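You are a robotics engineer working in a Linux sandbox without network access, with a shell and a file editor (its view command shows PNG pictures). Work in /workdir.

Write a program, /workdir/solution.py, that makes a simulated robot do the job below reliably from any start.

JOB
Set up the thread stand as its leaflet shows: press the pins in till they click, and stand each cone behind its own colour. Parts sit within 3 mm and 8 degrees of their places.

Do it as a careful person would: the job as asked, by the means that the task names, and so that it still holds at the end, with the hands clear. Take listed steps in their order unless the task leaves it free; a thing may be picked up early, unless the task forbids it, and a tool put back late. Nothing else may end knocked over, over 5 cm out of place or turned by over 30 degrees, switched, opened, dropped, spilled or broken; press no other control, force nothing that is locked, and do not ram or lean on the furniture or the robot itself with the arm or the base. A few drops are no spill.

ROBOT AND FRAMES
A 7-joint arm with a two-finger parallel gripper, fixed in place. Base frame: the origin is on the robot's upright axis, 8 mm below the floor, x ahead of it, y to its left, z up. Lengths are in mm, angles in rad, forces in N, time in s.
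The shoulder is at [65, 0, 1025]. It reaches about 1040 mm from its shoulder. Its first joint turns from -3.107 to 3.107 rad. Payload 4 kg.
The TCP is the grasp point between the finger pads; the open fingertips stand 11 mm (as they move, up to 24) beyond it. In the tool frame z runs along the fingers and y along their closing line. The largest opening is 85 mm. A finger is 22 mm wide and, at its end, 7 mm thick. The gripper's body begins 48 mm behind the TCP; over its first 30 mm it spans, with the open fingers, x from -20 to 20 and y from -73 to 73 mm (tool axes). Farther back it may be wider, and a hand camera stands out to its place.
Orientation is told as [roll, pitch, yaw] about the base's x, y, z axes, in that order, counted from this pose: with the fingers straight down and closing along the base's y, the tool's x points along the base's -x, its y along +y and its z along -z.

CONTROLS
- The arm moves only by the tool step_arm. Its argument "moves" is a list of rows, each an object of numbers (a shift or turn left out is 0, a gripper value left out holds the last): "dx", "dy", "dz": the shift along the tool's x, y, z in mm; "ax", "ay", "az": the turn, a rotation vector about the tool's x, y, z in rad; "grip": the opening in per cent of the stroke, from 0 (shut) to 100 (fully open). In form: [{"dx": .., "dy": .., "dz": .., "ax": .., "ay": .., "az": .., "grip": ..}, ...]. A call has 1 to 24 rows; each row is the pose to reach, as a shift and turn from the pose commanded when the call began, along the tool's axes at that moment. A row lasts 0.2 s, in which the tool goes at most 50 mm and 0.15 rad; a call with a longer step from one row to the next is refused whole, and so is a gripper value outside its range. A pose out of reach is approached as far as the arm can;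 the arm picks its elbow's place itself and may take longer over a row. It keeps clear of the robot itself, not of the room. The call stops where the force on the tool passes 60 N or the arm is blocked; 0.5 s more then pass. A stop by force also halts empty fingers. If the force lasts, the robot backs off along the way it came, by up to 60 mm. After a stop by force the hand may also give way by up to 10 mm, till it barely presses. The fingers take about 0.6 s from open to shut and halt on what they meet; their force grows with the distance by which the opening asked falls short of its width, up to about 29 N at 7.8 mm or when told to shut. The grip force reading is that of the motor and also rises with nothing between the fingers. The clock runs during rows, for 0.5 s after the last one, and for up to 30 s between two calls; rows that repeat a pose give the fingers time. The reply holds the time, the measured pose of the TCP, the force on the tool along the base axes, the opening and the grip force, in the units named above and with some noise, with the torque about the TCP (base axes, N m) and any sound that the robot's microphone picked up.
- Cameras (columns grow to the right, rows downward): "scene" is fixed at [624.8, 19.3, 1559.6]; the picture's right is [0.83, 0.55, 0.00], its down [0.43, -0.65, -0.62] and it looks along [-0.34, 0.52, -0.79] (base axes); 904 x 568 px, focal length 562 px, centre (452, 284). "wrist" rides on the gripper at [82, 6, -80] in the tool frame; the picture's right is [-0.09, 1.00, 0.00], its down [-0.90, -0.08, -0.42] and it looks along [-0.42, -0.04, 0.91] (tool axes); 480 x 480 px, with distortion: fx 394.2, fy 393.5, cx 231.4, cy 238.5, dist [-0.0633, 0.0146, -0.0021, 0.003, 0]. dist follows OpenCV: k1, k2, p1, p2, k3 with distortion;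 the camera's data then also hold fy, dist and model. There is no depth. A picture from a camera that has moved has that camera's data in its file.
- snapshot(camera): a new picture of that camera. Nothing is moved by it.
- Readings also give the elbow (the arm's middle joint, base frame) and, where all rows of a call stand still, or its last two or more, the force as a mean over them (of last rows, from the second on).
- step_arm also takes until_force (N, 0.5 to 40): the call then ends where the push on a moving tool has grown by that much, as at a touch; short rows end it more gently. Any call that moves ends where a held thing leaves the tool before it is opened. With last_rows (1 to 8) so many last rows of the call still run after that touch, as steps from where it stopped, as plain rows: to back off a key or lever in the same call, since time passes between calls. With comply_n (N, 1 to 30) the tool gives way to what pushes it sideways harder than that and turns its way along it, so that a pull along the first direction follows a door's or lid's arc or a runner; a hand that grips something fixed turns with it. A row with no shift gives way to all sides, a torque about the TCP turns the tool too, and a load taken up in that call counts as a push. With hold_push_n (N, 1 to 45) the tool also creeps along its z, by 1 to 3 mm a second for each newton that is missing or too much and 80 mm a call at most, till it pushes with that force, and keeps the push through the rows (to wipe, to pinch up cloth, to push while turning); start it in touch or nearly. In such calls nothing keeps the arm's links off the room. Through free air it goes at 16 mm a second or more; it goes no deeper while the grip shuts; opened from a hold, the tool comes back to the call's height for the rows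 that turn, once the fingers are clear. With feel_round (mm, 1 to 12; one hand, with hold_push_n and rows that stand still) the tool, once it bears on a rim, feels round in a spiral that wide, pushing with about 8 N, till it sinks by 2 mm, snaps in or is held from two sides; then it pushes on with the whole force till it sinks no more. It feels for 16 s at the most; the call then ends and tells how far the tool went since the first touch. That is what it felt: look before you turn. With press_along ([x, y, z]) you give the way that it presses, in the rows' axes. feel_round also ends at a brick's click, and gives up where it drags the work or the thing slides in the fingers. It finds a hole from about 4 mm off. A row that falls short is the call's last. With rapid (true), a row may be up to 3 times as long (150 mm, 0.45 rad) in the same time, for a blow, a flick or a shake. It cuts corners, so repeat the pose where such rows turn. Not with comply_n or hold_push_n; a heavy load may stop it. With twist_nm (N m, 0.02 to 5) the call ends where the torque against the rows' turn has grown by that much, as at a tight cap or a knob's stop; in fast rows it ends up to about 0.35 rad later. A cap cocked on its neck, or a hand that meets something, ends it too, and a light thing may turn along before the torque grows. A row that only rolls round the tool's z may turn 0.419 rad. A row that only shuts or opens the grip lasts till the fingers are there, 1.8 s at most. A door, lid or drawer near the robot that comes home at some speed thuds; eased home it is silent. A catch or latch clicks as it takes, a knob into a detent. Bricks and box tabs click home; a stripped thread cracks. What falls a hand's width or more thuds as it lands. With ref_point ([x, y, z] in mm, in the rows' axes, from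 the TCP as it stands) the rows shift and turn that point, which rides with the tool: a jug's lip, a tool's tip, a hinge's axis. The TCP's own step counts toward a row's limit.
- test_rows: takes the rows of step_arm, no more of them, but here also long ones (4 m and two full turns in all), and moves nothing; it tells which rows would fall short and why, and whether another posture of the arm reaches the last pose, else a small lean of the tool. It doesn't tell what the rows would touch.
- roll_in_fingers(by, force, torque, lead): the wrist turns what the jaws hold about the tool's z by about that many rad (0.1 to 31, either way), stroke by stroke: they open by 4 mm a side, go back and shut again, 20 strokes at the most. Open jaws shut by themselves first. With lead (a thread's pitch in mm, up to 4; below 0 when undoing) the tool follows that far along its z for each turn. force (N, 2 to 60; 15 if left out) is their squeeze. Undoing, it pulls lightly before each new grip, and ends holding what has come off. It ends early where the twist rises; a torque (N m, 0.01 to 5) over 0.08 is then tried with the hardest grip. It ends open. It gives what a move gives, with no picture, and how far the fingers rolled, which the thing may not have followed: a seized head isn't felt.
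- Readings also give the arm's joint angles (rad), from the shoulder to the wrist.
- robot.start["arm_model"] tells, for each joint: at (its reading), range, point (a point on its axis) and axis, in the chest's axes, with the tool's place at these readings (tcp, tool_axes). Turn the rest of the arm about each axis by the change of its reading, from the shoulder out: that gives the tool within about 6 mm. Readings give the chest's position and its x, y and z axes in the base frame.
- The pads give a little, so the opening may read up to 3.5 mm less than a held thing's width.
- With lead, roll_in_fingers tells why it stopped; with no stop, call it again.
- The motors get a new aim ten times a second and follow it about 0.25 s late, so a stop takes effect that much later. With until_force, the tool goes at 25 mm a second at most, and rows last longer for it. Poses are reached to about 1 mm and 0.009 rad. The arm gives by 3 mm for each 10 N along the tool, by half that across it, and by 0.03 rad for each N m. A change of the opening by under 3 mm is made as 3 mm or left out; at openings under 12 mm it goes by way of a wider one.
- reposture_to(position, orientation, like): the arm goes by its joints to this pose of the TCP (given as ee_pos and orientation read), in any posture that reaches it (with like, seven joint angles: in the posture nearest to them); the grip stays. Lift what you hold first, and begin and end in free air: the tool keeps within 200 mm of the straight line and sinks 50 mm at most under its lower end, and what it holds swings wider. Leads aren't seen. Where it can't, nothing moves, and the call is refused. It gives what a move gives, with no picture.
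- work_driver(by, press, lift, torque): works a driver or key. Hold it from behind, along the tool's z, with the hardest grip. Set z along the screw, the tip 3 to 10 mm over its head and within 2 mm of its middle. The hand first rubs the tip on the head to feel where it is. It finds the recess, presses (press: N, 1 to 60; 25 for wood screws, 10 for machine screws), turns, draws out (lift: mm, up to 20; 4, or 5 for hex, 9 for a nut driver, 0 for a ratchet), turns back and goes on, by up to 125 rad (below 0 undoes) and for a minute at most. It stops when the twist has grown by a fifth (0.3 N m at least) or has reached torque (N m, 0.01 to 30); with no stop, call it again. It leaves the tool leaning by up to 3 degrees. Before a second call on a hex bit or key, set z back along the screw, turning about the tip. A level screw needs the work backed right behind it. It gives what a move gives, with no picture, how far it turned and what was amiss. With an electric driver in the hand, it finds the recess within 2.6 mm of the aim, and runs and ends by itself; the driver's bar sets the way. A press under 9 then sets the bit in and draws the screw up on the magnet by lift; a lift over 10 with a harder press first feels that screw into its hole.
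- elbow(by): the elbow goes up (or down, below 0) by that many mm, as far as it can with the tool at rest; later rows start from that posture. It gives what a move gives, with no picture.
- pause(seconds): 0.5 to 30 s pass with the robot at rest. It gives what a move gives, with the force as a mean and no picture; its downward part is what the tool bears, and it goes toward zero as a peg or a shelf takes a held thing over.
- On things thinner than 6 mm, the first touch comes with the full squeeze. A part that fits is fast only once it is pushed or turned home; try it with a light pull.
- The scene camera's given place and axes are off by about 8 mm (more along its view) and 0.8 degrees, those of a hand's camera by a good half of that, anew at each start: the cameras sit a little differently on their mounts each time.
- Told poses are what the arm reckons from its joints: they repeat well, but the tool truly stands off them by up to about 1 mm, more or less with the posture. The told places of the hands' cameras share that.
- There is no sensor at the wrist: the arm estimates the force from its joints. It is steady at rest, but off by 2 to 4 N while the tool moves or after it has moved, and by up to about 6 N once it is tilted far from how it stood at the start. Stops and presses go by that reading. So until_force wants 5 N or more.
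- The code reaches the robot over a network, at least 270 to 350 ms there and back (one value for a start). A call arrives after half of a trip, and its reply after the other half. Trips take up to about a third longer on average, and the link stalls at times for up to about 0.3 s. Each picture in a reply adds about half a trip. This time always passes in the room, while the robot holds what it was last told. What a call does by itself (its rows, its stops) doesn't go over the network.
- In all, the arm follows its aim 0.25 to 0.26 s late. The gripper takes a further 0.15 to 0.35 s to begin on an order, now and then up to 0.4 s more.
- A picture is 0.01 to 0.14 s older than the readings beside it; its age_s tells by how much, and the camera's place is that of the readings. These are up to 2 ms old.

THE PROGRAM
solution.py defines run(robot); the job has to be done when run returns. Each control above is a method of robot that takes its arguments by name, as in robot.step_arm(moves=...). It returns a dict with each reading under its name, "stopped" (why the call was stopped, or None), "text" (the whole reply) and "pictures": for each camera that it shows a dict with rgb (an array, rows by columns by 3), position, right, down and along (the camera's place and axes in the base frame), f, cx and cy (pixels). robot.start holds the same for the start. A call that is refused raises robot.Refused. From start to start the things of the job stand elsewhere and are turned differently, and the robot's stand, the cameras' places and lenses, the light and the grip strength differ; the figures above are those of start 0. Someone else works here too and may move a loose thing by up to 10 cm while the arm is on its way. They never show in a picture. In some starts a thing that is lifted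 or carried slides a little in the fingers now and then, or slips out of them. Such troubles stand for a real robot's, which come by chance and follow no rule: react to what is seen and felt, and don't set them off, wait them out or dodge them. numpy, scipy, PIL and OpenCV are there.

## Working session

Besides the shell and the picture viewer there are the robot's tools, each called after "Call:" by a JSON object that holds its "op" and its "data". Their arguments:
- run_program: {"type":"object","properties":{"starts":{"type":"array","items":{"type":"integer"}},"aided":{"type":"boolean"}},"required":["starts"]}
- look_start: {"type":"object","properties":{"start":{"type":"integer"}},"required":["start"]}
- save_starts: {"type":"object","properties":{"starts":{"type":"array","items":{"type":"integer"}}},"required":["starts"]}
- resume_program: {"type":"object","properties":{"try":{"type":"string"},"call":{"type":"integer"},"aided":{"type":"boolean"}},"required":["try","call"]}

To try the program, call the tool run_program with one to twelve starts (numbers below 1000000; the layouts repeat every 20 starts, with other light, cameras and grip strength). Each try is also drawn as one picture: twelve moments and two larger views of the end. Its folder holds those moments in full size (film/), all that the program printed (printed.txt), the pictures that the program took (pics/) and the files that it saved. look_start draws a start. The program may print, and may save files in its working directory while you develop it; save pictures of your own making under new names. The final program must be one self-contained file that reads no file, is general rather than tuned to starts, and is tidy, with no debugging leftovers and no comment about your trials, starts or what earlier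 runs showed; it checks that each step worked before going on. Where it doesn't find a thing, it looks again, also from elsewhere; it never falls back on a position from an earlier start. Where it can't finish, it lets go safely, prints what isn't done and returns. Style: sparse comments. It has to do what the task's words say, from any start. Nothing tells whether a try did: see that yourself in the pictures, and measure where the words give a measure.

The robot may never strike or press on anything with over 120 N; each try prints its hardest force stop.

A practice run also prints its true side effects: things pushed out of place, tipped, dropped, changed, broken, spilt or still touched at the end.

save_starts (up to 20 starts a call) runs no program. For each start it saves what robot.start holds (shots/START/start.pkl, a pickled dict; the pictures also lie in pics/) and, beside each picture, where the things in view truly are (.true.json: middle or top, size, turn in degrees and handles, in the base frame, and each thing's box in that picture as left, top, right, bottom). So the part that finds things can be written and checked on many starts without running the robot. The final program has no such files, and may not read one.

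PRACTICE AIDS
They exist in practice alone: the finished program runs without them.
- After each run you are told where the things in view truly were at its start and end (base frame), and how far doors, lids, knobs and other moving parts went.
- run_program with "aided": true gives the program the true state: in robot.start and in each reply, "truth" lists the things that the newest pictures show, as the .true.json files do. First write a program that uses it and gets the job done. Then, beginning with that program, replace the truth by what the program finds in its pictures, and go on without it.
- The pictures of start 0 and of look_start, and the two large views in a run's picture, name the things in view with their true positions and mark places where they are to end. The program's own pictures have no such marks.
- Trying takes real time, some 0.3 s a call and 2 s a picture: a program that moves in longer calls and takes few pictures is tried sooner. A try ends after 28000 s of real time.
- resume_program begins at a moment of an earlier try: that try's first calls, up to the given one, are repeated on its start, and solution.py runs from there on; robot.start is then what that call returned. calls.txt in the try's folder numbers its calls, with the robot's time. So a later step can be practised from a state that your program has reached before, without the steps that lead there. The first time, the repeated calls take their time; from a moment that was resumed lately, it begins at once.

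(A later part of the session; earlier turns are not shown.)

```bash
cd /workdir && cat src/p1_geom.py src/p3_bench.py
```

```text
"""Sets up the thread stand in the leaflet's order: pins, holders, cones, mast, guide bar."""
import contextlib
import copy
import functools
import itertools
from collections import Counter, namedtuple

import cv2
import numpy as np
from scipy import ndimage
from scipy.optimize import least_squares, linear_sum_assignment
from scipy.spatial import KDTree
from scipy.spatial.transform import Rotation

X, Y, Z = np.eye(3)
DOWN = np.diag([-1.0, 1.0, -1.0])

# The kit's proportions, in mm at a pin pitch of 66. Its scale and place are measured.
# Board frame: origin on the felt under the plate, x along the holes, y from dots to socket.
BOARD = (-430, 430, -140, 140, -8, 0)
PLATE = (-135, 135, -55.5, 55.5, 17.9, 18)
RACK = (168, 356, 74.2, 104.2, 0, 16)
BLOCK = (380.7, 409.7, 74.7, 103.7, 0, 30)
HOLES = np.array([[x, -13, 18] for x in (-99, -33, 33, 99)], float)
DOTS = HOLES + [0, -35, 0.4]
SOCKET = np.array([0, 39, 46.0])

# where it belongs; where it is stored; ways it fits turned about its axis; height at which it is
# held; how far it slides into its seat; its tilt when it lies flat; least score of a true find
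Spec = namedtuple("Spec", "seats stores ways hold travel repose likeness")
KIT = {
    "pin": Spec(HOLES - 12 * Z, [(190 + 48 * k, 89.2, 0) for k in range(4)], 24, 56, 12, np.pi / 2, 0.33),
    "holder": Spec(HOLES, [], 24, 16, 68, 1.69, 0.38),
    "cone": Spec(HOLES, [], 24, 72, 68, 1.66, 0.38),
    "mast": Spec([SOCKET - 28 * Z], [(395.2, 89.2, 0)], 4, 140, 28, np.pi / 2, 0.38),
    "bar": Spec([SOCKET + 142 * Z], [], 2, 13.5, 16, 0, 0.45),
}

TABLE = 750
AMPLE, TIGHT = 30.0, 2.5
PAD, PLAY, APPROACH, HOVER = 14, 13, 60, 45


def unit(v):
    return v / np.maximum(np.linalg.norm(v, axis=-1, keepdims=True), 1e-9)


def norm(v):
    return np.linalg.norm(v, axis=-1)


def turn(rotvec):
    return Rotation.from_rotvec(rotvec).as_matrix()


def rotvec(R):
    return Rotation.from_matrix(R).as_rotvec()


def swing(a, b):
    """Rotation vector of the shortest turn from direction a to direction b."""
    w = np.cross(a, b)
    return unit(w) * np.arctan2(norm(w), a @ b)


def heading(v):
    return np.arctan2(v[1], v[0])


def circle(x, y, z, r):
    a = np.linspace(0, 2 * np.pi, int(np.clip(2.2 * r, 20, 36)), endpoint=False)
    return np.c_[x + r * np.cos(a), y + r * np.sin(a), z + 0 * a, -np.sin(a), np.cos(a), 0 * a]


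def line(a, b):
    a, b = np.array(a, float), np.array(b, float)
    n = int(np.clip(1.5 * norm(b - a) ** 0.5, 4, 20))
    return np.c_[a + (b - a) * np.arange(1, n + 1)[:, None] / (n + 1), np.tile(unit(b - a), (n, 1))]


def square(x, y, z, half):
    c = [(x + i * half, y + j * half, z) for i, j in ((1, 1), (-1, 1), (-1, -1), (1, -1))]
    return np.vstack([line(c[k - 1], c[k]) for k in range(4)])


def box_planes(lo, hi):
    return np.c_[np.r_[np.eye(3), -np.eye(3)], np.r_[hi, -lo]]


def hidden(points, eye, solids):
    """Which points lie behind one of the convex solids (rows n, d with n.x <= d)."""
    out = np.zeros(len(points), bool)
    for planes in solids:
        a = points @ planes[:, :3].T - planes[:, 3] + 0.05
        b = planes[:, :3] @ eye - planes[:, 3] + 0.05
        t = a / np.where(a == b, 1e-9, a - b)
        enter = np.where(a > b, t, 0).max(1)
        leave = np.where(a < b, t, 1).min(1)
        out |= np.maximum(enter, 0) < np.minimum(leave, 1)
    return out


class Shape:
    """Frusta (z0, r0, z1, r1) about z, boxes (x0, x1, y0, y1, z0, z1) and marks drawn on them."""

    def __init__(self, rounds=(), boxes=(), marks=(), extras=(), height=None):
        self.rounds = rounds
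        self.solids = []
        edges, skin = list(marks), []
        a = np.linspace(0, 2 * np.pi, 24, endpoint=False)
        for z0, r0, z1, r1 in rounds:
            k = (r1 - r0) / (z1 - z0)
            sides = np.c_[np.cos(a), np.sin(a), -0.99 * k + 0 * a, 0.99 * (r0 - k * z0) + 0 * a]
            self.solids.append(np.r_[sides, [[0, 0, 1, z1], [0, 0, -1, -z0]]])
            edges += [circle(0, 0, z0, r0), circle(0, 0, z1, r1)]
            for z in np.linspace(z0, z1, int((z1 - z0) / 12) + 2):
                skin.append(circle(0, 0, z, r0 + k * (z - z0))[::3, :3])
        for box in boxes:
            lo, hi = np.array(box, float).reshape(3, 2).T
            self.solids.append(box_planes(lo, hi))
            for p, q in itertools.combinations(np.array(list(itertools.product(*zip(lo, hi)))), 2):
                if (p != q).sum() == 1:
                    edges.append(line(p, q))
                    skin.append(np.linspace(p, q, int(norm(q - p) / 10) + 2))
        self.edges = np.vstack(edges)
        self.skin = np.unique(np.vstack([*skin, *extras]).round(2), axis=0)
        self.height = height or self.skin[:, 2].max()

    def outline(self, eye):
        """Points and tangents of the edges that show from the eye."""
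        edges = [self.edges]
        for z0, r0, z1, r1 in self.rounds:
            cosine = (r0 + (r1 - r0) * (eye[2] - z0) / (z1 - z0)) / max(norm(eye[:2]), 1e-6)
            if abs(cosine) < 1 and z1 - z0 > 5:
                for a in heading(eye) + np.arccos(cosine) * np.array([1, -1]):
                    c, s = np.cos(a), np.sin(a)
                    edges.append(line((r0 * c, r0 * s, z0), (r1 * c, r1 * s, z1)))
        edges = np.vstack(edges)
        return edges[~hidden(edges[:, :3], eye, self.solids)]


SHAPES = {
    "plate": Shape(boxes=[PLATE, (-11.4, 11.4, 27.6, 50.4, 18, 46)],
                   marks=[circle(*p, 5.4) for p in np.r_[HOLES, DOTS]] + [square(*SOCKET, 6.4)]),
    "rack": Shape(boxes=[RACK, BLOCK]),
    "pin": Shape(rounds=[(1, 5, 79, 5)], extras=[(0, 0, 0), (0, 0, 80)]),
    "holder": Shape(rounds=[(0, 15, 30, 11.4)], marks=[circle(0, 0, z, 5.4) for z in (0, 30)]),
    "cone": Shape(rounds=[(0, 27.5, 2, 27.5), (2, 26.7, 98.5, 18.5), (98.5, 10.6, 110, 10.2)],
                  marks=[circle(0, 0, 110, 6.9)]),
    "mast": Shape(boxes=[(-5.85, 5.85, -5.85, 5.85, 0, 170), (-3.55, 3.55, -3.55, 3.55, 170, 186)]),
    "bar": Shape(boxes=[(-108, -9, -7, 7, 0, 14), (9, 108, -7, 7, 0, 14), (-9, 9, -9, 9, 0, 15)],
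                 marks=[square(0, 0, z, 4.1) for z in (0, 15)],
                 extras=[(x + dx, 0, 26) for x in HOLES[:, 0] for dx in (-5, 5)], height=15),
    "hub": Shape(boxes=[(-9, 9, -9, 9, 0, 15)], marks=[square(0, 0, z, 4.1) for z in (0, 15)]),
    "eyelets": Shape(marks=[circle(x, 19.7, 0, r)[:, [0, 2, 1, 3, 5, 4]] for x in HOLES[:, 0] for r in (4.3, 6.5)],
                     extras=[(x, 0, 27) for x in HOLES[:, 0]]),
}


class Part:
    """A shape at a pose; its origin is the middle of its foot."""

    def __init__(self, kind, scale, p, R=np.eye(3)):
        self.kind, self.shape, self.scale = kind, SHAPES[kind], scale
        self.p, self.R = np.array(p, float), R
        self.score = 0.0
        self.colour = None
        self.seat = None

    def at(self, local):
        return self.p + self.scale * np.asarray(local) @ self.R.T

    def local(self, points):
        return (points - self.p) @ self.R / self.scale

    def posed(self, p, R):
        part = copy.copy(self)
        part.p, part.R = np.array(p, float), R
        return part

    def adopt(self, other):
        self.p, self.R, self.score = other.p, other.R, other.score

    def carried(self, p, R):
        """The part, so far given in the frame (p, R), in that frame's parent."""
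        return self.posed(p + R @ self.p, R @ self.R)

    def seen_from(self, p, R):
        return self.posed(R.T @ (self.p - p), R.T @ self.R)

    def nudged(self, step, pivot):
        Q = turn(step[3:])
        return self.posed(pivot + step[:3] + Q @ (self.p - pivot), Q @ self.R)

    def turned(self, by):
        return self.nudged(np.r_[0, 0, 0, by], self.middle)

    @property
    def middle(self):
        return self.at(Z * self.shape.height / 2)

    @property
    def top(self):
        return self.at(Z * self.shape.height)

    @property
    def skin(self):
        return self.at(self.shape.skin)

    @property
    def tilt(self):
        return np.arccos(np.clip(self.R[2, 2], -1, 1))

    @property
    def lying(self):
        return abs(self.R[2, 2]) < 0.7


def fingertip(opening):
    """How far the fingertips stand beyond the TCP."""
    return np.sqrt(57.5 ** 2 - (opening / 2 - 5.7) ** 2) - 33


def hand_boxes(opening, whole=True):
    """The hand as boxes (centre, axes, half size) in the tool frame; the pads come first."""
    def plain(*box):
        lo, hi = np.array(box, float).reshape(3, 2).T
        return (lo + hi) / 2, np.eye(3), abs(hi - lo) / 2

    def link(a, b, half_x):
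        d = unit(b - a)
        return (a + b) / 2, np.array([X, d, np.cross(X, d)]).T, np.array([half_x, norm(b - a) / 2 + 5, 6.5])

    w, tip = opening / 2, fingertip(opening)
    root, knuckle = np.array([0, 13.2, -77.5]), np.array([0, w + 7.5, tip - 44.5])
    shut = np.arctan2(37, 44) - np.arctan2(*(knuckle - root)[1:])
    drive = np.array([0, 30.6, -83.5])
    chain = np.array([root, knuckle, knuckle + [0, 18, -6.5], drive + turn(X * shut) @ [0, 31.5, -3.8], drive])
    boxes = [plain(-11, 11, s * w, s * (w + 7), tip - 38, tip) for s in (1, -1)]
    for s in (1, -1):
        boxes.append(plain(-8, 8, s * (w + 7), s * (w + 13.5), tip - 45, tip - 6))
        joints = chain * [1, s, 1]
        boxes += [link(joints[k], joints[k + 1], 14 if k else 19.5) for k in range(4)]
    boxes.append(plain(-20, 20, -36, 36, -105, -50))
    if whole:
        boxes += [plain(-39, 39, -25, 25, -340, -100), plain(-25, 25, -43, 43, -340, -76),
                  plain(-58, -30, -21, 21, -124, -84), plain(58, 104, -24, 24, -120, -76),
                  plain(35, 70, -12, 12, -132, -102), plain(35, 88, -48, 48, -172, -141)]
    return boxes


@functools.lru_cache(maxsize=None)
def hand_model(opening):
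    centres, axes, halves = map(np.array, zip(*hand_boxes(opening)))
    signs = np.array(list(itertools.product((-1, 1), repeat=3)))
    corners = centres[:, None] + (signs * halves[:, None]) @ axes.transpose(0, 2, 1)
    return centres, axes, halves, corners.reshape(-1, 3)


def hand_distance(points, opening):
    """Distance from the hand to the nearest of the points (tool frame), AMPLE at most."""
    centres, axes, halves, corners = hand_model(round(opening))
    points = points[((points > corners.min(0) - AMPLE) & (points < corners.max(0) + AMPLE)).all(1)]
    outside = abs((points - centres[:, None]) @ axes) - halves[:, None]
    return norm(np.maximum(outside, 0)).min(initial=AMPLE)


def over(box, points, margin=0.0):
    x, y = points[..., 0], points[..., 1]
    return (x > box[0] - margin) & (x < box[1] + margin) & (y > box[2] - margin) & (y < box[3] + margin)


class Bench:
    """What is known of the things on the table."""

    def __init__(self):
        self.plate = self.rack = self.felt = self.held = None
        self.parts, self.thread_hues = [], []
        self.backdrop = np.zeros((0, 3))
        self.unexplored = 0

    def others(self, *parts):
        return [p for p in (self.plate, self.rack, *self.parts) if p is not None and p not in parts]

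    def cloud(self, *left_out):
        return np.vstack([self.backdrop] + [part.skin for part in self.others(*left_out)])

    def missing(self, kind):
        return len(KIT[kind].seats) - sum(part.kind == kind for part in [*self.parts, self.held] if part)

    def seat(self, kind, k):
        """A part as it stands when it is on its k-th seat."""
        return Part(kind, self.plate.scale, self.plate.at(KIT[kind].seats[k]), self.plate.R)

    def seated(self, kind, k):
        return next((part for part in self.parts if (part.kind, part.seat) == (kind, k)), None)

    def loose(self):
        return [part for part in self.parts if part.seat is None]

    def move_plate(self, seen):
        for part in self.parts:
            if part.seat is not None:
                part.adopt(part.seen_from(self.plate.p, self.plate.R).carried(seen.p, seen.R))
        self.plate.adopt(seen)

    def level(self, height):
        return self.rack.at(Z * height)[2]

    def floor(self, points, margin=0.0):
        """Height of the mat, or of what covers it, under the points."""
        z = np.full(points.shape[:-1], self.level(BOARD[4]))
        for frame, box in ((self.rack, BOARD), (self.rack, RACK), (self.rack, BLOCK), (self.plate, PLATE)):
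            z = np.where(over(box, frame.local(points), margin), self.level(box[5]), z)
        return z

    def grid(self, area, cell):
        """Points on the floor over an area (x0, x1, y0, y1) of the board's frame."""
        x, y = np.meshgrid(np.arange(*area[:2], cell), np.arange(*area[2:], cell))
        points = self.rack.at(np.stack([x, y, 0 * x], -1))
        points[..., 2] = self.floor(points)
        return points

    def rested(self, part):
        """The part raised or lowered till it touches the floor."""
        return part.posed(part.p + Z * (self.floor(part.skin, -2) - part.skin[:, 2]).max(), part.R)

    def laid(self, part):
        """The lying part at the slope, near its own, that lets it sink lowest."""
        axis = part.R[:, 2]
        side = unit(np.cross(Z, axis))
        part = part.posed(part.p, np.array([np.cross(side, axis), side, axis]).T)
        ways = [self.rested(part.turned(side * a)) for a in np.arange(-0.15, 0.151, 0.01)]
        way = min(ways, key=lambda way: way.middle[2] + 10 * abs(way.tilt - part.tilt))
        return way if abs(way.middle[2] - part.middle[2]) < 7 else part

    def clearing(self, part):
        """The roomiest place on the felt, rather near the plate."""
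        spots = self.grid((-380, 381, -60, 61), 10).reshape(-1, 3)
        spots = spots[spots[:, 2] < self.rack.p[2] + 1]
        taken = np.vstack([other.skin[:, :2] for other in self.others(part)])
        room = np.minimum(KDTree(taken).query(spots[:, :2])[0], 115)
        return spots[np.argmax(room - 0.03 * norm(spots - self.plate.p))]

    def gaps(self, poses, opening, held=None, ignore=()):
        """For each pose, the room in mm round the hand and what it holds."""
        cloud, corners = self.cloud(*ignore), hand_model(round(opening))[3]
        tree = KDTree(cloud) if held else None
        gaps = []
        for p, R in poses:
            hand = p + corners @ R.T
            gap = min(hand_distance((cloud - p) @ R, opening), hand[:, 2].min() - self.unexplored)
            if self.rack:
                gap = min(gap, 4 * (hand[:, 2] - self.floor(hand, 3)).min())
            if held:
                load = p + held.skin @ R.T
                gap = min(gap, tree.query(load)[0].min(), (load[:, 2] - self.floor(load)).min())
            gaps.append(gap)
        return np.array(gaps)
```

Call:
{"op": "run_program", "data": {"starts": [400,401,402,403,404,405,406,407,408,409], "aided": false}}

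```text
start 400: the program ran to its end; ended at 557 s after 253 calls; force stops 0; side effects: none; picture: runs/033_start400/film.png
truly, at the start (base frame, mm): cone holder middle [179.0, 503.0, 770.0], turned -151.0 degrees; pink thread cone middle [90.0, 840.0, 807.0], turned 155.0 degrees; cone holder middle [305.0, 661.0, 770.0], turned 97.0 degrees; teal thread cone middle [101.0, 687.0, 807.0], turned 127.0 degrees; cone holder middle [574.0, 471.0, 766.0], turned 94.0 degrees; orange thread cone middle [179.0, 741.0, 807.0], turned 145.0 degrees; cone holder middle [531.0, 372.0, 770.0], turned 50.0 degrees; purple thread cone middle [29.0, 745.0, 807.0], turned -81.0 degrees; square mast middle [588.0, 346.0, 842.0], turned -28.0 degrees; guide bar middle [438.0, 275.0, 768.0], turned -4.0 degrees; cone pin middle [466.0, 496.0, 793.0], turned 55.0 degrees; cone pin middle [498.0, 465.0, 793.0], turned 26.0 degrees; cone pin middle [529.0, 434.0, 793.0], turned -31.0 degrees; cone pin middle [561.0, 402.0, 793.0], turned 9.0 degrees
truly, at the end (base frame, mm): cone holder middle [296.0, 531.0, 786.0], turned -166.0 degrees; pink thread cone middle [209.0, 618.0, 823.0], turned 64.0 degrees; teal thread cone middle [253.0, 575.0, 823.0], turned 126.0 degrees; orange thread cone middle [296.0, 532.0, 823.0], turned 175.0 degrees; purple thread cone middle [339.0, 489.0, 823.0], turned -66.0 degrees; square mast middle [308.0, 587.0, 859.0], turned 45.0 degrees; guide bar middle [309.0, 587.0, 943.0], turned -45.0 degrees; cone pin middle [296.0, 531.0, 798.0], turned -32.0 degrees; cone pin middle [340.0, 488.0, 798.0], turned 9.0 degrees; thread stand base middle [282.0, 561.0, 777.0], turned -45.0 degrees; thread stand project board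 middle [282.0, 561.0, 766.0], turned -45.0 degrees; thread stand leaflet middle [607.0, 711.0, 881.0], turned -39.0 degrees
The thread stand is set up.

start 401: the program ran to its end; ended at 566 s after 261 calls; force stops 0; side effects: none; picture: runs/033_start401/film.png
truly, at the start (base frame, mm): cone holder middle [418.0, 557.0, 760.0], turned 44.0 degrees; pink thread cone middle [153.0, 740.0, 806.0], turned 163.0 degrees; cone holder middle [440.0, 485.0, 767.0], turned 132.0 degrees; teal thread cone middle [151.0, 551.0, 806.0], turned 37.0 degrees; cone holder middle [636.0, 328.0, 764.0], turned -2.0 degrees; orange thread cone middle [231.0, 650.0, 806.0], turned -70.0 degrees; cone holder middle [493.0, 101.0, 767.0], turned -104.0 degrees; purple thread cone middle [68.0, 670.0, 806.0], turned -99.0 degrees; square mast middle [650.0, 226.0, 842.0], turned -43.0 degrees; guide bar middle [589.0, 222.0, 766.0], turned -40.0 degrees; cone pin middle [513.0, 367.0, 791.0], turned -26.0 degrees; cone pin middle [545.0, 334.0, 791.0], turned 137.0 degrees; cone pin middle [577.0, 301.0, 791.0], turned -142.0 degrees; cone pin middle [609.0, 268.0, 791.0], turned 10.0 degrees; thread stand base middle [325.0, 438.0, 775.0], turned -46.0 degrees; thread stand project board middle [325.0, 438.0, 763.0], turned -46.0 degrees
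truly, at the end (base frame, mm): pink thread cone middle [251.0, 498.0, 823.0], turned -169.0 degrees; teal thread cone middle [297.0, 453.0, 823.0], turned 39.0 degrees; orange thread cone middle [340.0, 407.0, 823.0], turned -23.0 degrees; purple thread cone middle [385.0, 362.0, 823.0], turned -99.0 degrees; square mast middle [353.0, 464.0, 859.0], turned -46.0 degrees; guide bar middle [353.0, 464.0, 946.0], turned -45.0 degrees; cone pin middle [340.0, 407.0, 797.0], turned -128.0 degrees; cone pin middle [384.0, 361.0, 797.0], turned 9.0 degrees; thread stand base middle [326.0, 438.0, 775.0], turned -46.0 degrees; thread stand project board middle [325.0, 438.0, 763.0], turned -46.0 degrees; thread stand leaflet middle [616.0, 598.0, 878.0], turned -54.0 degrees
The thread stand is set up.

start 402: the program ran to its end; ended at 617 s after 272 calls; force stops 0; side effects: none; picture: runs/033_start402/film.png
truly, at the start (base frame, mm): cone holder middle [584.0, 214.0, 761.0], turned -6.0 degrees; pink thread cone middle [152.0, 842.0, 807.0], turned -175.0 degrees; cone holder middle [490.0, 534.0, 761.0], turned -162.0 degrees; teal thread cone middle [112.0, 688.0, 807.0], turned 150.0 degrees; cone holder middle [398.0, 196.0, 769.0], turned 33.0 degrees; orange thread cone middle [232.0, 770.0, 807.0], turned -5.0 degrees; cone holder middle [522.0, 330.0, 769.0], turned -79.0 degrees; purple thread cone middle [73.0, 780.0, 807.0], turned 43.0 degrees; square mast middle [587.0, 324.0, 844.0], turned 124.0 degrees; guide bar middle [396.0, 269.0, 767.0], turned -53.0 degrees; cone pin middle [468.0, 456.0, 793.0], turned -88.0 degrees; cone pin middle [497.0, 419.0, 793.0], turned -150.0 degrees; cone pin middle [526.0, 383.0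, 793.0], turned -127.0 degrees; cone pin middle [554.0, 347.0, 793.0], turned 93.0 degrees; thread stand base middle [287.0, 546.0, 776.0], turned -52.0 degrees
truly, at the end (base frame, mm): pink thread cone middle [219.0, 613.0, 825.0], turned 98.0 degrees; teal thread cone middle [259.0, 564.0, 825.0], turned 144.0 degrees; orange thread cone middle [297.0, 514.0, 825.0], turned 39.0 degrees; purple thread cone middle [338.0, 465.0, 825.0], turned 58.0 degrees; square mast middle [317.0, 570.0, 861.0], turned 128.0 degrees; guide bar middle [317.0, 569.0, 949.0], turned -52.0 degrees; cone pin middle [337.0, 464.0, 799.0], turned 94.0 degrees; thread stand base middle [287.0, 546.0, 776.0], turned -52.0 degrees; thread stand project board middle [287.0, 546.0, 765.0], turned -52.0 degrees; thread stand leaflet middle [557.0, 735.0, 879.0], turned -52.0 degrees
The thread stand is set up.

start 403: the program ran to its end; ended at 556 s after 255 calls; force stops 0; side effects: none; picture: runs/033_start403/film.png
truly, at the start (base frame, mm): cone holder middle [414.0, 136.0, 770.0], turned 158.0 degrees; pink thread cone middle [569.0, 599.0, 810.0], turned -37.0 degrees; cone holder middle [652.0, 105.0, 770.0], turned -27.0 degrees; teal thread cone middle [444.0, 491.0, 810.0], turned 105.0 degrees; cone holder middle [655.0, -144.0, 770.0], turned -111.0 degrees; orange thread cone middle [584.0, 475.0, 810.0], turned 14.0 degrees; cone holder middle [577.0, -73.0, 770.0], turned -108.0 degrees; purple thread cone middle [470.0, 578.0, 810.0], turned 2.0 degrees; square mast middle [626.0, -123.0, 847.0], turned 92.0 degrees; guide bar middle [408.0, 10.0, 769.0], turned -154.0 degrees; cone pin middle [618.0, 78.0, 795.0], turned -57.0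 degrees; cone pin middle [620.0, 31.0, 795.0], turned -121.0 degrees; cone pin middle [622.0, -16.0, 795.0], turned 70.0 degrees; cone pin middle [624.0, -63.0, 795.0], turned 129.0 degrees; thread stand base middle [522.0, 261.0, 778.0], turned -88.0 degrees; thread stand project board middle [522.0, 261.0, 766.0], turned -88.0 degrees
truly, at the end (base frame, mm): pink thread cone middle [506.0, 358.0, 827.0], turned 9.0 degrees; teal thread cone middle [509.0, 293.0, 827.0], turned 106.0 degrees; orange thread cone middle [512.0, 227.0, 827.0], turned 58.0 degrees; purple thread cone middle [514.0, 163.0, 827.0], turned 3.0 degrees; square mast middle [561.0, 263.0, 865.0], turned 92.0 degrees; guide bar middle [560.0, 263.0, 954.0], turned -88.0 degrees; cone pin middle [511.0, 228.0, 801.0], turned 69.0 degrees; cone pin middle [514.0, 164.0, 801.0], turned 128.0 degrees; thread stand base middle [522.0, 261.0, 778.0], turned -88.0 degrees; thread stand project board middle [522.0, 261.0, 766.0], turned -88.0 degrees; thread stand leaflet middle [824.0, 192.0, 880.0], turned -93.0 degrees
The thread stand is set up.

start 404: the program ran to its end; ended at 960 s after 405 calls; force stops 0; side effects: none; picture: runs/033_start404/film.png
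truly, at the start (base frame, mm): cone holder middle [232.0, 424.0, 752.0], turned 153.0 degrees; pink thread cone middle [139.0, 826.0, 797.0], turned 174.0 degrees; cone holder middle [481.0, 428.0, 759.0], turned 76.0 degrees; teal thread cone middle [159.0, 665.0, 797.0], turned -142.0 degrees; cone holder middle [611.0, 268.0, 755.0], turned 8.0 degrees; orange thread cone middle [230.0, 739.0, 797.0], turned 177.0 degrees; cone holder middle [472.0, 203.0, 756.0], turned 153.0 degrees; purple thread cone middle [78.0, 767.0, 797.0], turned -33.0 degrees; square mast middle [621.0, 335.0, 832.0], turned 135.0 degrees; guide bar middle [471.0, 292.0, 758.0], turned -29.0 degrees; cone pin middle [498.0, 495.0, 783.0], turned -21.0 degrees; cone pin middle [530.0, 463.0, 783.0], turned 115.0 degrees; cone pin middle [562.0, 432.0, 783.0], turned -35.0 degrees; cone pin middle [593.0, 400.0, 783.0], turned -29.0 degrees; thread stand base middle [313.0, 561.0, 767.0], turned -45.0 degrees; thread stand project board middle [313.0, 561.0, 756.0], turned -45.0 degrees
truly, at the end (base frame, mm): pink thread cone middle [240.0, 619.0, 814.0], turned 79.0 degrees; teal thread cone middle [284.0, 576.0, 814.0], turned -144.0 degrees; orange thread cone middle [327.0, 532.0, 814.0], turned -150.0 degrees; purple thread cone middle [371.0, 489.0, 814.0], turned -32.0 degrees; square mast middle [340.0, 587.0, 849.0], turned 135.0 degrees; guide bar middle [339.0, 587.0, 934.0], turned 135.0 degrees; cone pin middle [327.0, 531.0, 789.0], turned -32.0 degrees; cone pin middle [371.0, 487.0, 789.0], turned -28.0 degrees; thread stand base middle [314.0, 561.0, 767.0], turned -45.0 degrees; thread stand project board middle [313.0, 561.0, 756.0], turned -45.0 degrees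; thread stand leaflet middle [566.0, 799.0, 871.0], turned -58.0 degrees
Looking again: the holder is not where it was.
Looking again: the holder slipped out of the fingers.
The thread stand is set up.

start 405: the program ran to its end; ended at 555 s after 251 calls; force stops 0; side effects: none; picture: runs/033_start405/film.png
truly, at the start (base frame, mm): cone holder middle [135.0, 491.0, 768.0], turned 7.0 degrees; pink thread cone middle [47.0, 778.0, 806.0], turned -140.0 degrees; cone holder middle [474.0, 511.0, 768.0], turned 24.0 degrees; teal thread cone middle [76.0, 599.0, 806.0], turned 54.0 degrees; cone holder middle [468.0, 283.0, 768.0], turned -12.0 degrees; orange thread cone middle [162.0, 697.0, 806.0], turned 103.0 degrees; cone holder middle [538.0, 255.0, 768.0], turned -170.0 degrees; purple thread cone middle [-6.0, 684.0, 806.0], turned 141.0 degrees; square mast middle [593.0, 317.0, 842.0], turned 127.0 degrees; guide bar middle [440.0, 207.0, 766.0], turned -64.0 degrees; cone pin middle [459.0, 466.0, 792.0], turned -66.0 degrees; cone pin middle [494.0, 437.0, 792.0], turned -113.0 degrees; cone pin middle [529.0, 407.0, 792.0], turned -146.0 degrees; cone pin middle [564.0, 378.0, 792.0], turned -79.0 degrees; thread stand base middle [266.0, 518.0, 775.0], turned -40.0 degrees; thread stand project board middle [266.0, 518.0, 764.0], turned -40.0 degrees
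truly, at the end (base frame, mm): pink thread cone middle [185.0, 569.0, 823.0], turned -95.0 degrees; teal thread cone middle [234.0, 528.0, 823.0], turned 56.0 degrees; orange thread cone middle [282.0, 489.0, 823.0], turned 103.0 degrees; purple thread cone middle [330.0, 449.0, 823.0], turned 141.0 degrees; square mast middle [290.0, 546.0, 859.0], turned 140.0 degrees; guide bar middle [290.0, 546.0, 945.0], turned -40.0 degrees; cone pin middle [330.0, 448.0, 798.0], turned -60.0 degrees; cone pin middle [282.0, 488.0, 798.0], turned -110.0 degrees; thread stand base middle [266.0, 517.0, 775.0], turned -40.0 degrees; thread stand project board middle [266.0, 517.0, 764.0], turned -40.0 degrees; thread stand leaflet middle [521.0, 672.0, 879.0], turned -40.0 degrees
The thread stand is set up.

start 406: the program ran to its end; ended at 542 s after 249 calls; force stops 0; side effects: none; picture: runs/033_start406/film.png
truly, at the start (base frame, mm): cone holder middle [141.0, 499.0, 768.0], turned -5.0 degrees; pink thread cone middle [96.0, 814.0, 805.0], turned -85.0 degrees; cone holder middle [205.0, 339.0, 760.0], turned 149.0 degrees; teal thread cone middle [95.0, 663.0, 805.0], turned 147.0 degrees; cone holder middle [387.0, 201.0, 768.0], turned -64.0 degrees; orange thread cone middle [154.0, 742.0, 805.0], turned 66.0 degrees; cone holder middle [445.0, 261.0, 768.0], turned 94.0 degrees; purple thread cone middle [17.0, 753.0, 805.0], turned 27.0 degrees; square mast middle [562.0, 284.0, 841.0], turned 139.0 degrees; guide bar middle [458.0, 334.0, 766.0], turned -48.0 degrees; cone pin middle [421.0, 448.0, 791.0], turned -94.0 degrees; cone pin middle [451.0, 414.0, 791.0], turned 135.0 degrees; cone pin middle [480.0, 379.0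, 791.0], turned -11.0 degrees; cone pin middle [509.0, 345.0, 791.0], turned 3.0 degrees; thread stand base middle [241.0, 529.0, 775.0], turned -50.0 degrees; thread stand project board middle [241.0, 529.0, 764.0], turned -50.0 degrees
truly, at the end (base frame, mm): pink thread cone middle [173.0, 594.0, 822.0], turned -174.0 degrees; teal thread cone middle [213.0, 546.0, 822.0], turned 146.0 degrees; orange thread cone middle [253.0, 498.0, 822.0], turned 110.0 degrees; purple thread cone middle [293.0, 452.0, 822.0], turned 42.0 degrees; square mast middle [269.0, 554.0, 858.0], turned 130.0 degrees; guide bar middle [269.0, 554.0, 943.0], turned -50.0 degrees; cone pin middle [252.0, 498.0, 798.0], turned -11.0 degrees; cone pin middle [293.0, 451.0, 797.0], turned 3.0 degrees; thread stand base middle [241.0, 529.0, 775.0], turned -50.0 degrees; thread stand project board middle [241.0, 529.0, 764.0], turned -50.0 degrees; thread stand leaflet middle [477.0, 772.0, 879.0], turned -41.0 degrees
The thread stand is set up.

start 407: the program ran to its end; ended at 653 s after 288 calls; force stops 0; side effects: none; picture: runs/033_start407/film.png
truly, at the start (base frame, mm): cone holder middle [163.0, 483.0, 764.0], turned 46.0 degrees; pink thread cone middle [129.0, 826.0, 804.0], turned 162.0 degrees; cone holder middle [347.0, 366.0, 764.0], turned 57.0 degrees; teal thread cone middle [105.0, 651.0, 804.0], turned -24.0 degrees; cone holder middle [561.0, 332.0, 764.0], turned 33.0 degrees; orange thread cone middle [206.0, 720.0, 804.0], turned -130.0 degrees; cone holder middle [577.0, 205.0, 764.0], turned 132.0 degrees; purple thread cone middle [42.0, 749.0, 804.0], turned -20.0 degrees; square mast middle [651.0, 311.0, 842.0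], turned -47.0 degrees; guide bar middle [495.0, 212.0, 763.0], turned 95.0 degrees; cone pin middle [508.0, 456.0, 789.0], turned -50.0 degrees; cone pin middle [542.0, 422.0, 789.0], turned -120.0 degrees; cone pin middle [575.0, 388.0, 789.0], turned 63.0 degrees; cone pin middle [609.0, 354.0, 789.0], turned 121.0 degrees; thread stand base middle [313.0, 529.0, 772.0], turned -45.0 degrees; thread stand project board middle [312.0, 528.0, 760.0], turned -45.0 degrees
truly, at the end (base frame, mm): pink thread cone middle [235.0, 590.0, 822.0], turned 84.0 degrees; teal thread cone middle [281.0, 544.0, 822.0], turned -23.0 degrees; orange thread cone middle [327.0, 498.0, 822.0], turned -134.0 degrees; purple thread cone middle [372.0, 450.0, 822.0], turned -22.0 degrees; square mast middle [340.0, 556.0, 860.0], turned -45.0 degrees; guide bar middle [340.0, 556.0, 950.0], turned 135.0 degrees; cone pin middle [327.0, 496.0, 796.0], turned 65.0 degrees; cone pin middle [373.0, 450.0, 795.0], turned 119.0 degrees; thread stand base middle [312.0, 529.0, 772.0], turned -45.0 degrees; thread stand project board middle [312.0, 528.0, 760.0], turned -45.0 degrees; thread stand leaflet middle [433.0, 811.0, 874.0], turned -43.0 degrees
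Looking again: the cone slipped out of the fingers.
The thread stand is set up.

start 408: the program ran to its end; ended at 577 s after 262 calls; force stops 0; side effects: none; picture: runs/033_start408/film.png
truly, at the start (base frame, mm): cone holder middle [522.0, 551.0, 748.0], turned -79.0 degrees; pink thread cone middle [204.0, 791.0, 796.0], turned 50.0 degrees; cone holder middle [464.0, 519.0, 756.0], turned -128.0 degrees; teal thread cone middle [194.0, 637.0, 796.0], turned -158.0 degrees; cone holder middle [591.0, 166.0, 756.0], turned 81.0 degrees; orange thread cone middle [297.0, 703.0, 796.0], turned 108.0 degrees; cone holder middle [558.0, 274.0, 756.0], turned 13.0 degrees; purple thread cone middle [142.0, 737.0, 796.0], turned -89.0 degrees; square mast middle [670.0, 239.0, 833.0], turned 131.0 degrees; guide bar middle [464.0, 164.0, 754.0], turned -102.0 degrees; cone pin middle [565.0, 398.0, 781.0], turned -20.0 degrees; cone pin middle [595.0, 361.0, 781.0], turned -86.0 degrees; cone pin middle [626.0, 325.0, 781.0], turned -22.0 degrees; cone pin middle [656.0, 288.0, 781.0], turned -125.0 degrees
truly, at the end (base frame, mm): pink thread cone middle [302.0, 555.0, 813.0], turned 95.0 degrees; teal thread cone middle [346.0, 504.0, 813.0], turned -159.0 degrees; orange thread cone middle [387.0, 454.0, 813.0], turned 155.0 degrees; purple thread cone middle [430.0, 402.0, 813.0], turned -90.0 degrees; square mast middle [405.0, 512.0, 851.0], turned 130.0 degrees; guide bar middle [405.0, 511.0, 941.0], turned -50.0 degrees; cone pin middle [387.0, 453.0, 787.0], turned -23.0 degrees; cone pin middle [429.0, 403.0, 787.0], turned -125.0 degrees; thread stand base middle [375.0, 486.0, 764.0], turned -50.0 degrees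; thread stand project board middle [375.0, 486.0, 752.0], turned -50.0 degrees; thread stand leaflet middle [697.0, 638.0, 866.0], turned -49.0 degrees
The thread stand is set up.

start 409: the program ran to its end; ended at 553 s after 252 calls; force stops 0; side effects: none; picture: runs/033_start409/film.png
truly, at the start (base frame, mm): cone holder middle [288.0, 485.0, 768.0], turned -19.0 degrees; pink thread cone middle [237.0, 814.0, 806.0], turned -133.0 degrees; cone holder middle [442.0, 270.0, 768.0], turned -157.0 degrees; teal thread cone middle [220.0, 628.0, 806.0], turned 37.0 degrees; cone holder middle [573.0, 289.0, 768.0], turned -99.0 degrees; orange thread cone middle [298.0, 710.0, 806.0], turned 154.0 degrees; cone holder middle [701.0, 245.0, 768.0], turned 148.0 degrees; purple thread cone middle [157.0, 741.0, 806.0], turned 15.0 degrees; square mast middle [715.0, 291.0, 842.0], turned 131.0 degrees; guide bar middle [514.0, 263.0, 766.0], turned 116.0 degrees; cone pin middle [586.0, 438.0, 792.0], turned -83.0 degrees; cone pin middle [616.0, 404.0, 792.0], turned -19.0 degrees; cone pin middle [646.0, 369.0, 792.0], turned 75.0 degrees; cone pin middle [676.0, 335.0, 792.0], turned -175.0 degrees
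truly, at the end (base frame, mm): pink thread cone middle [329.0, 582.0, 823.0], turned 151.0 degrees; teal thread cone middle [372.0, 534.0, 823.0], turned 37.0 degrees; orange thread cone middle [412.0, 487.0, 823.0], turned -175.0 degrees; purple thread cone middle [454.0, 440.0, 823.0], turned 15.0 degrees; square mast middle [430.0, 544.0, 859.0], turned 131.0 degrees; guide bar middle [430.0, 544.0, 946.0], turned 131.0 degrees; cone pin middle [413.0, 487.0, 797.0], turned 73.0 degrees; cone pin middle [455.0, 440.0, 797.0], turned 170.0 degrees; thread stand base middle [402.0, 519.0, 775.0], turned -49.0 degrees; thread stand project board middle [402.0, 519.0, 764.0], turned -49.0 degrees; thread stand leaflet middle [630.0, 726.0, 878.0], turned -66.0 degrees
The thread stand is set up.
```

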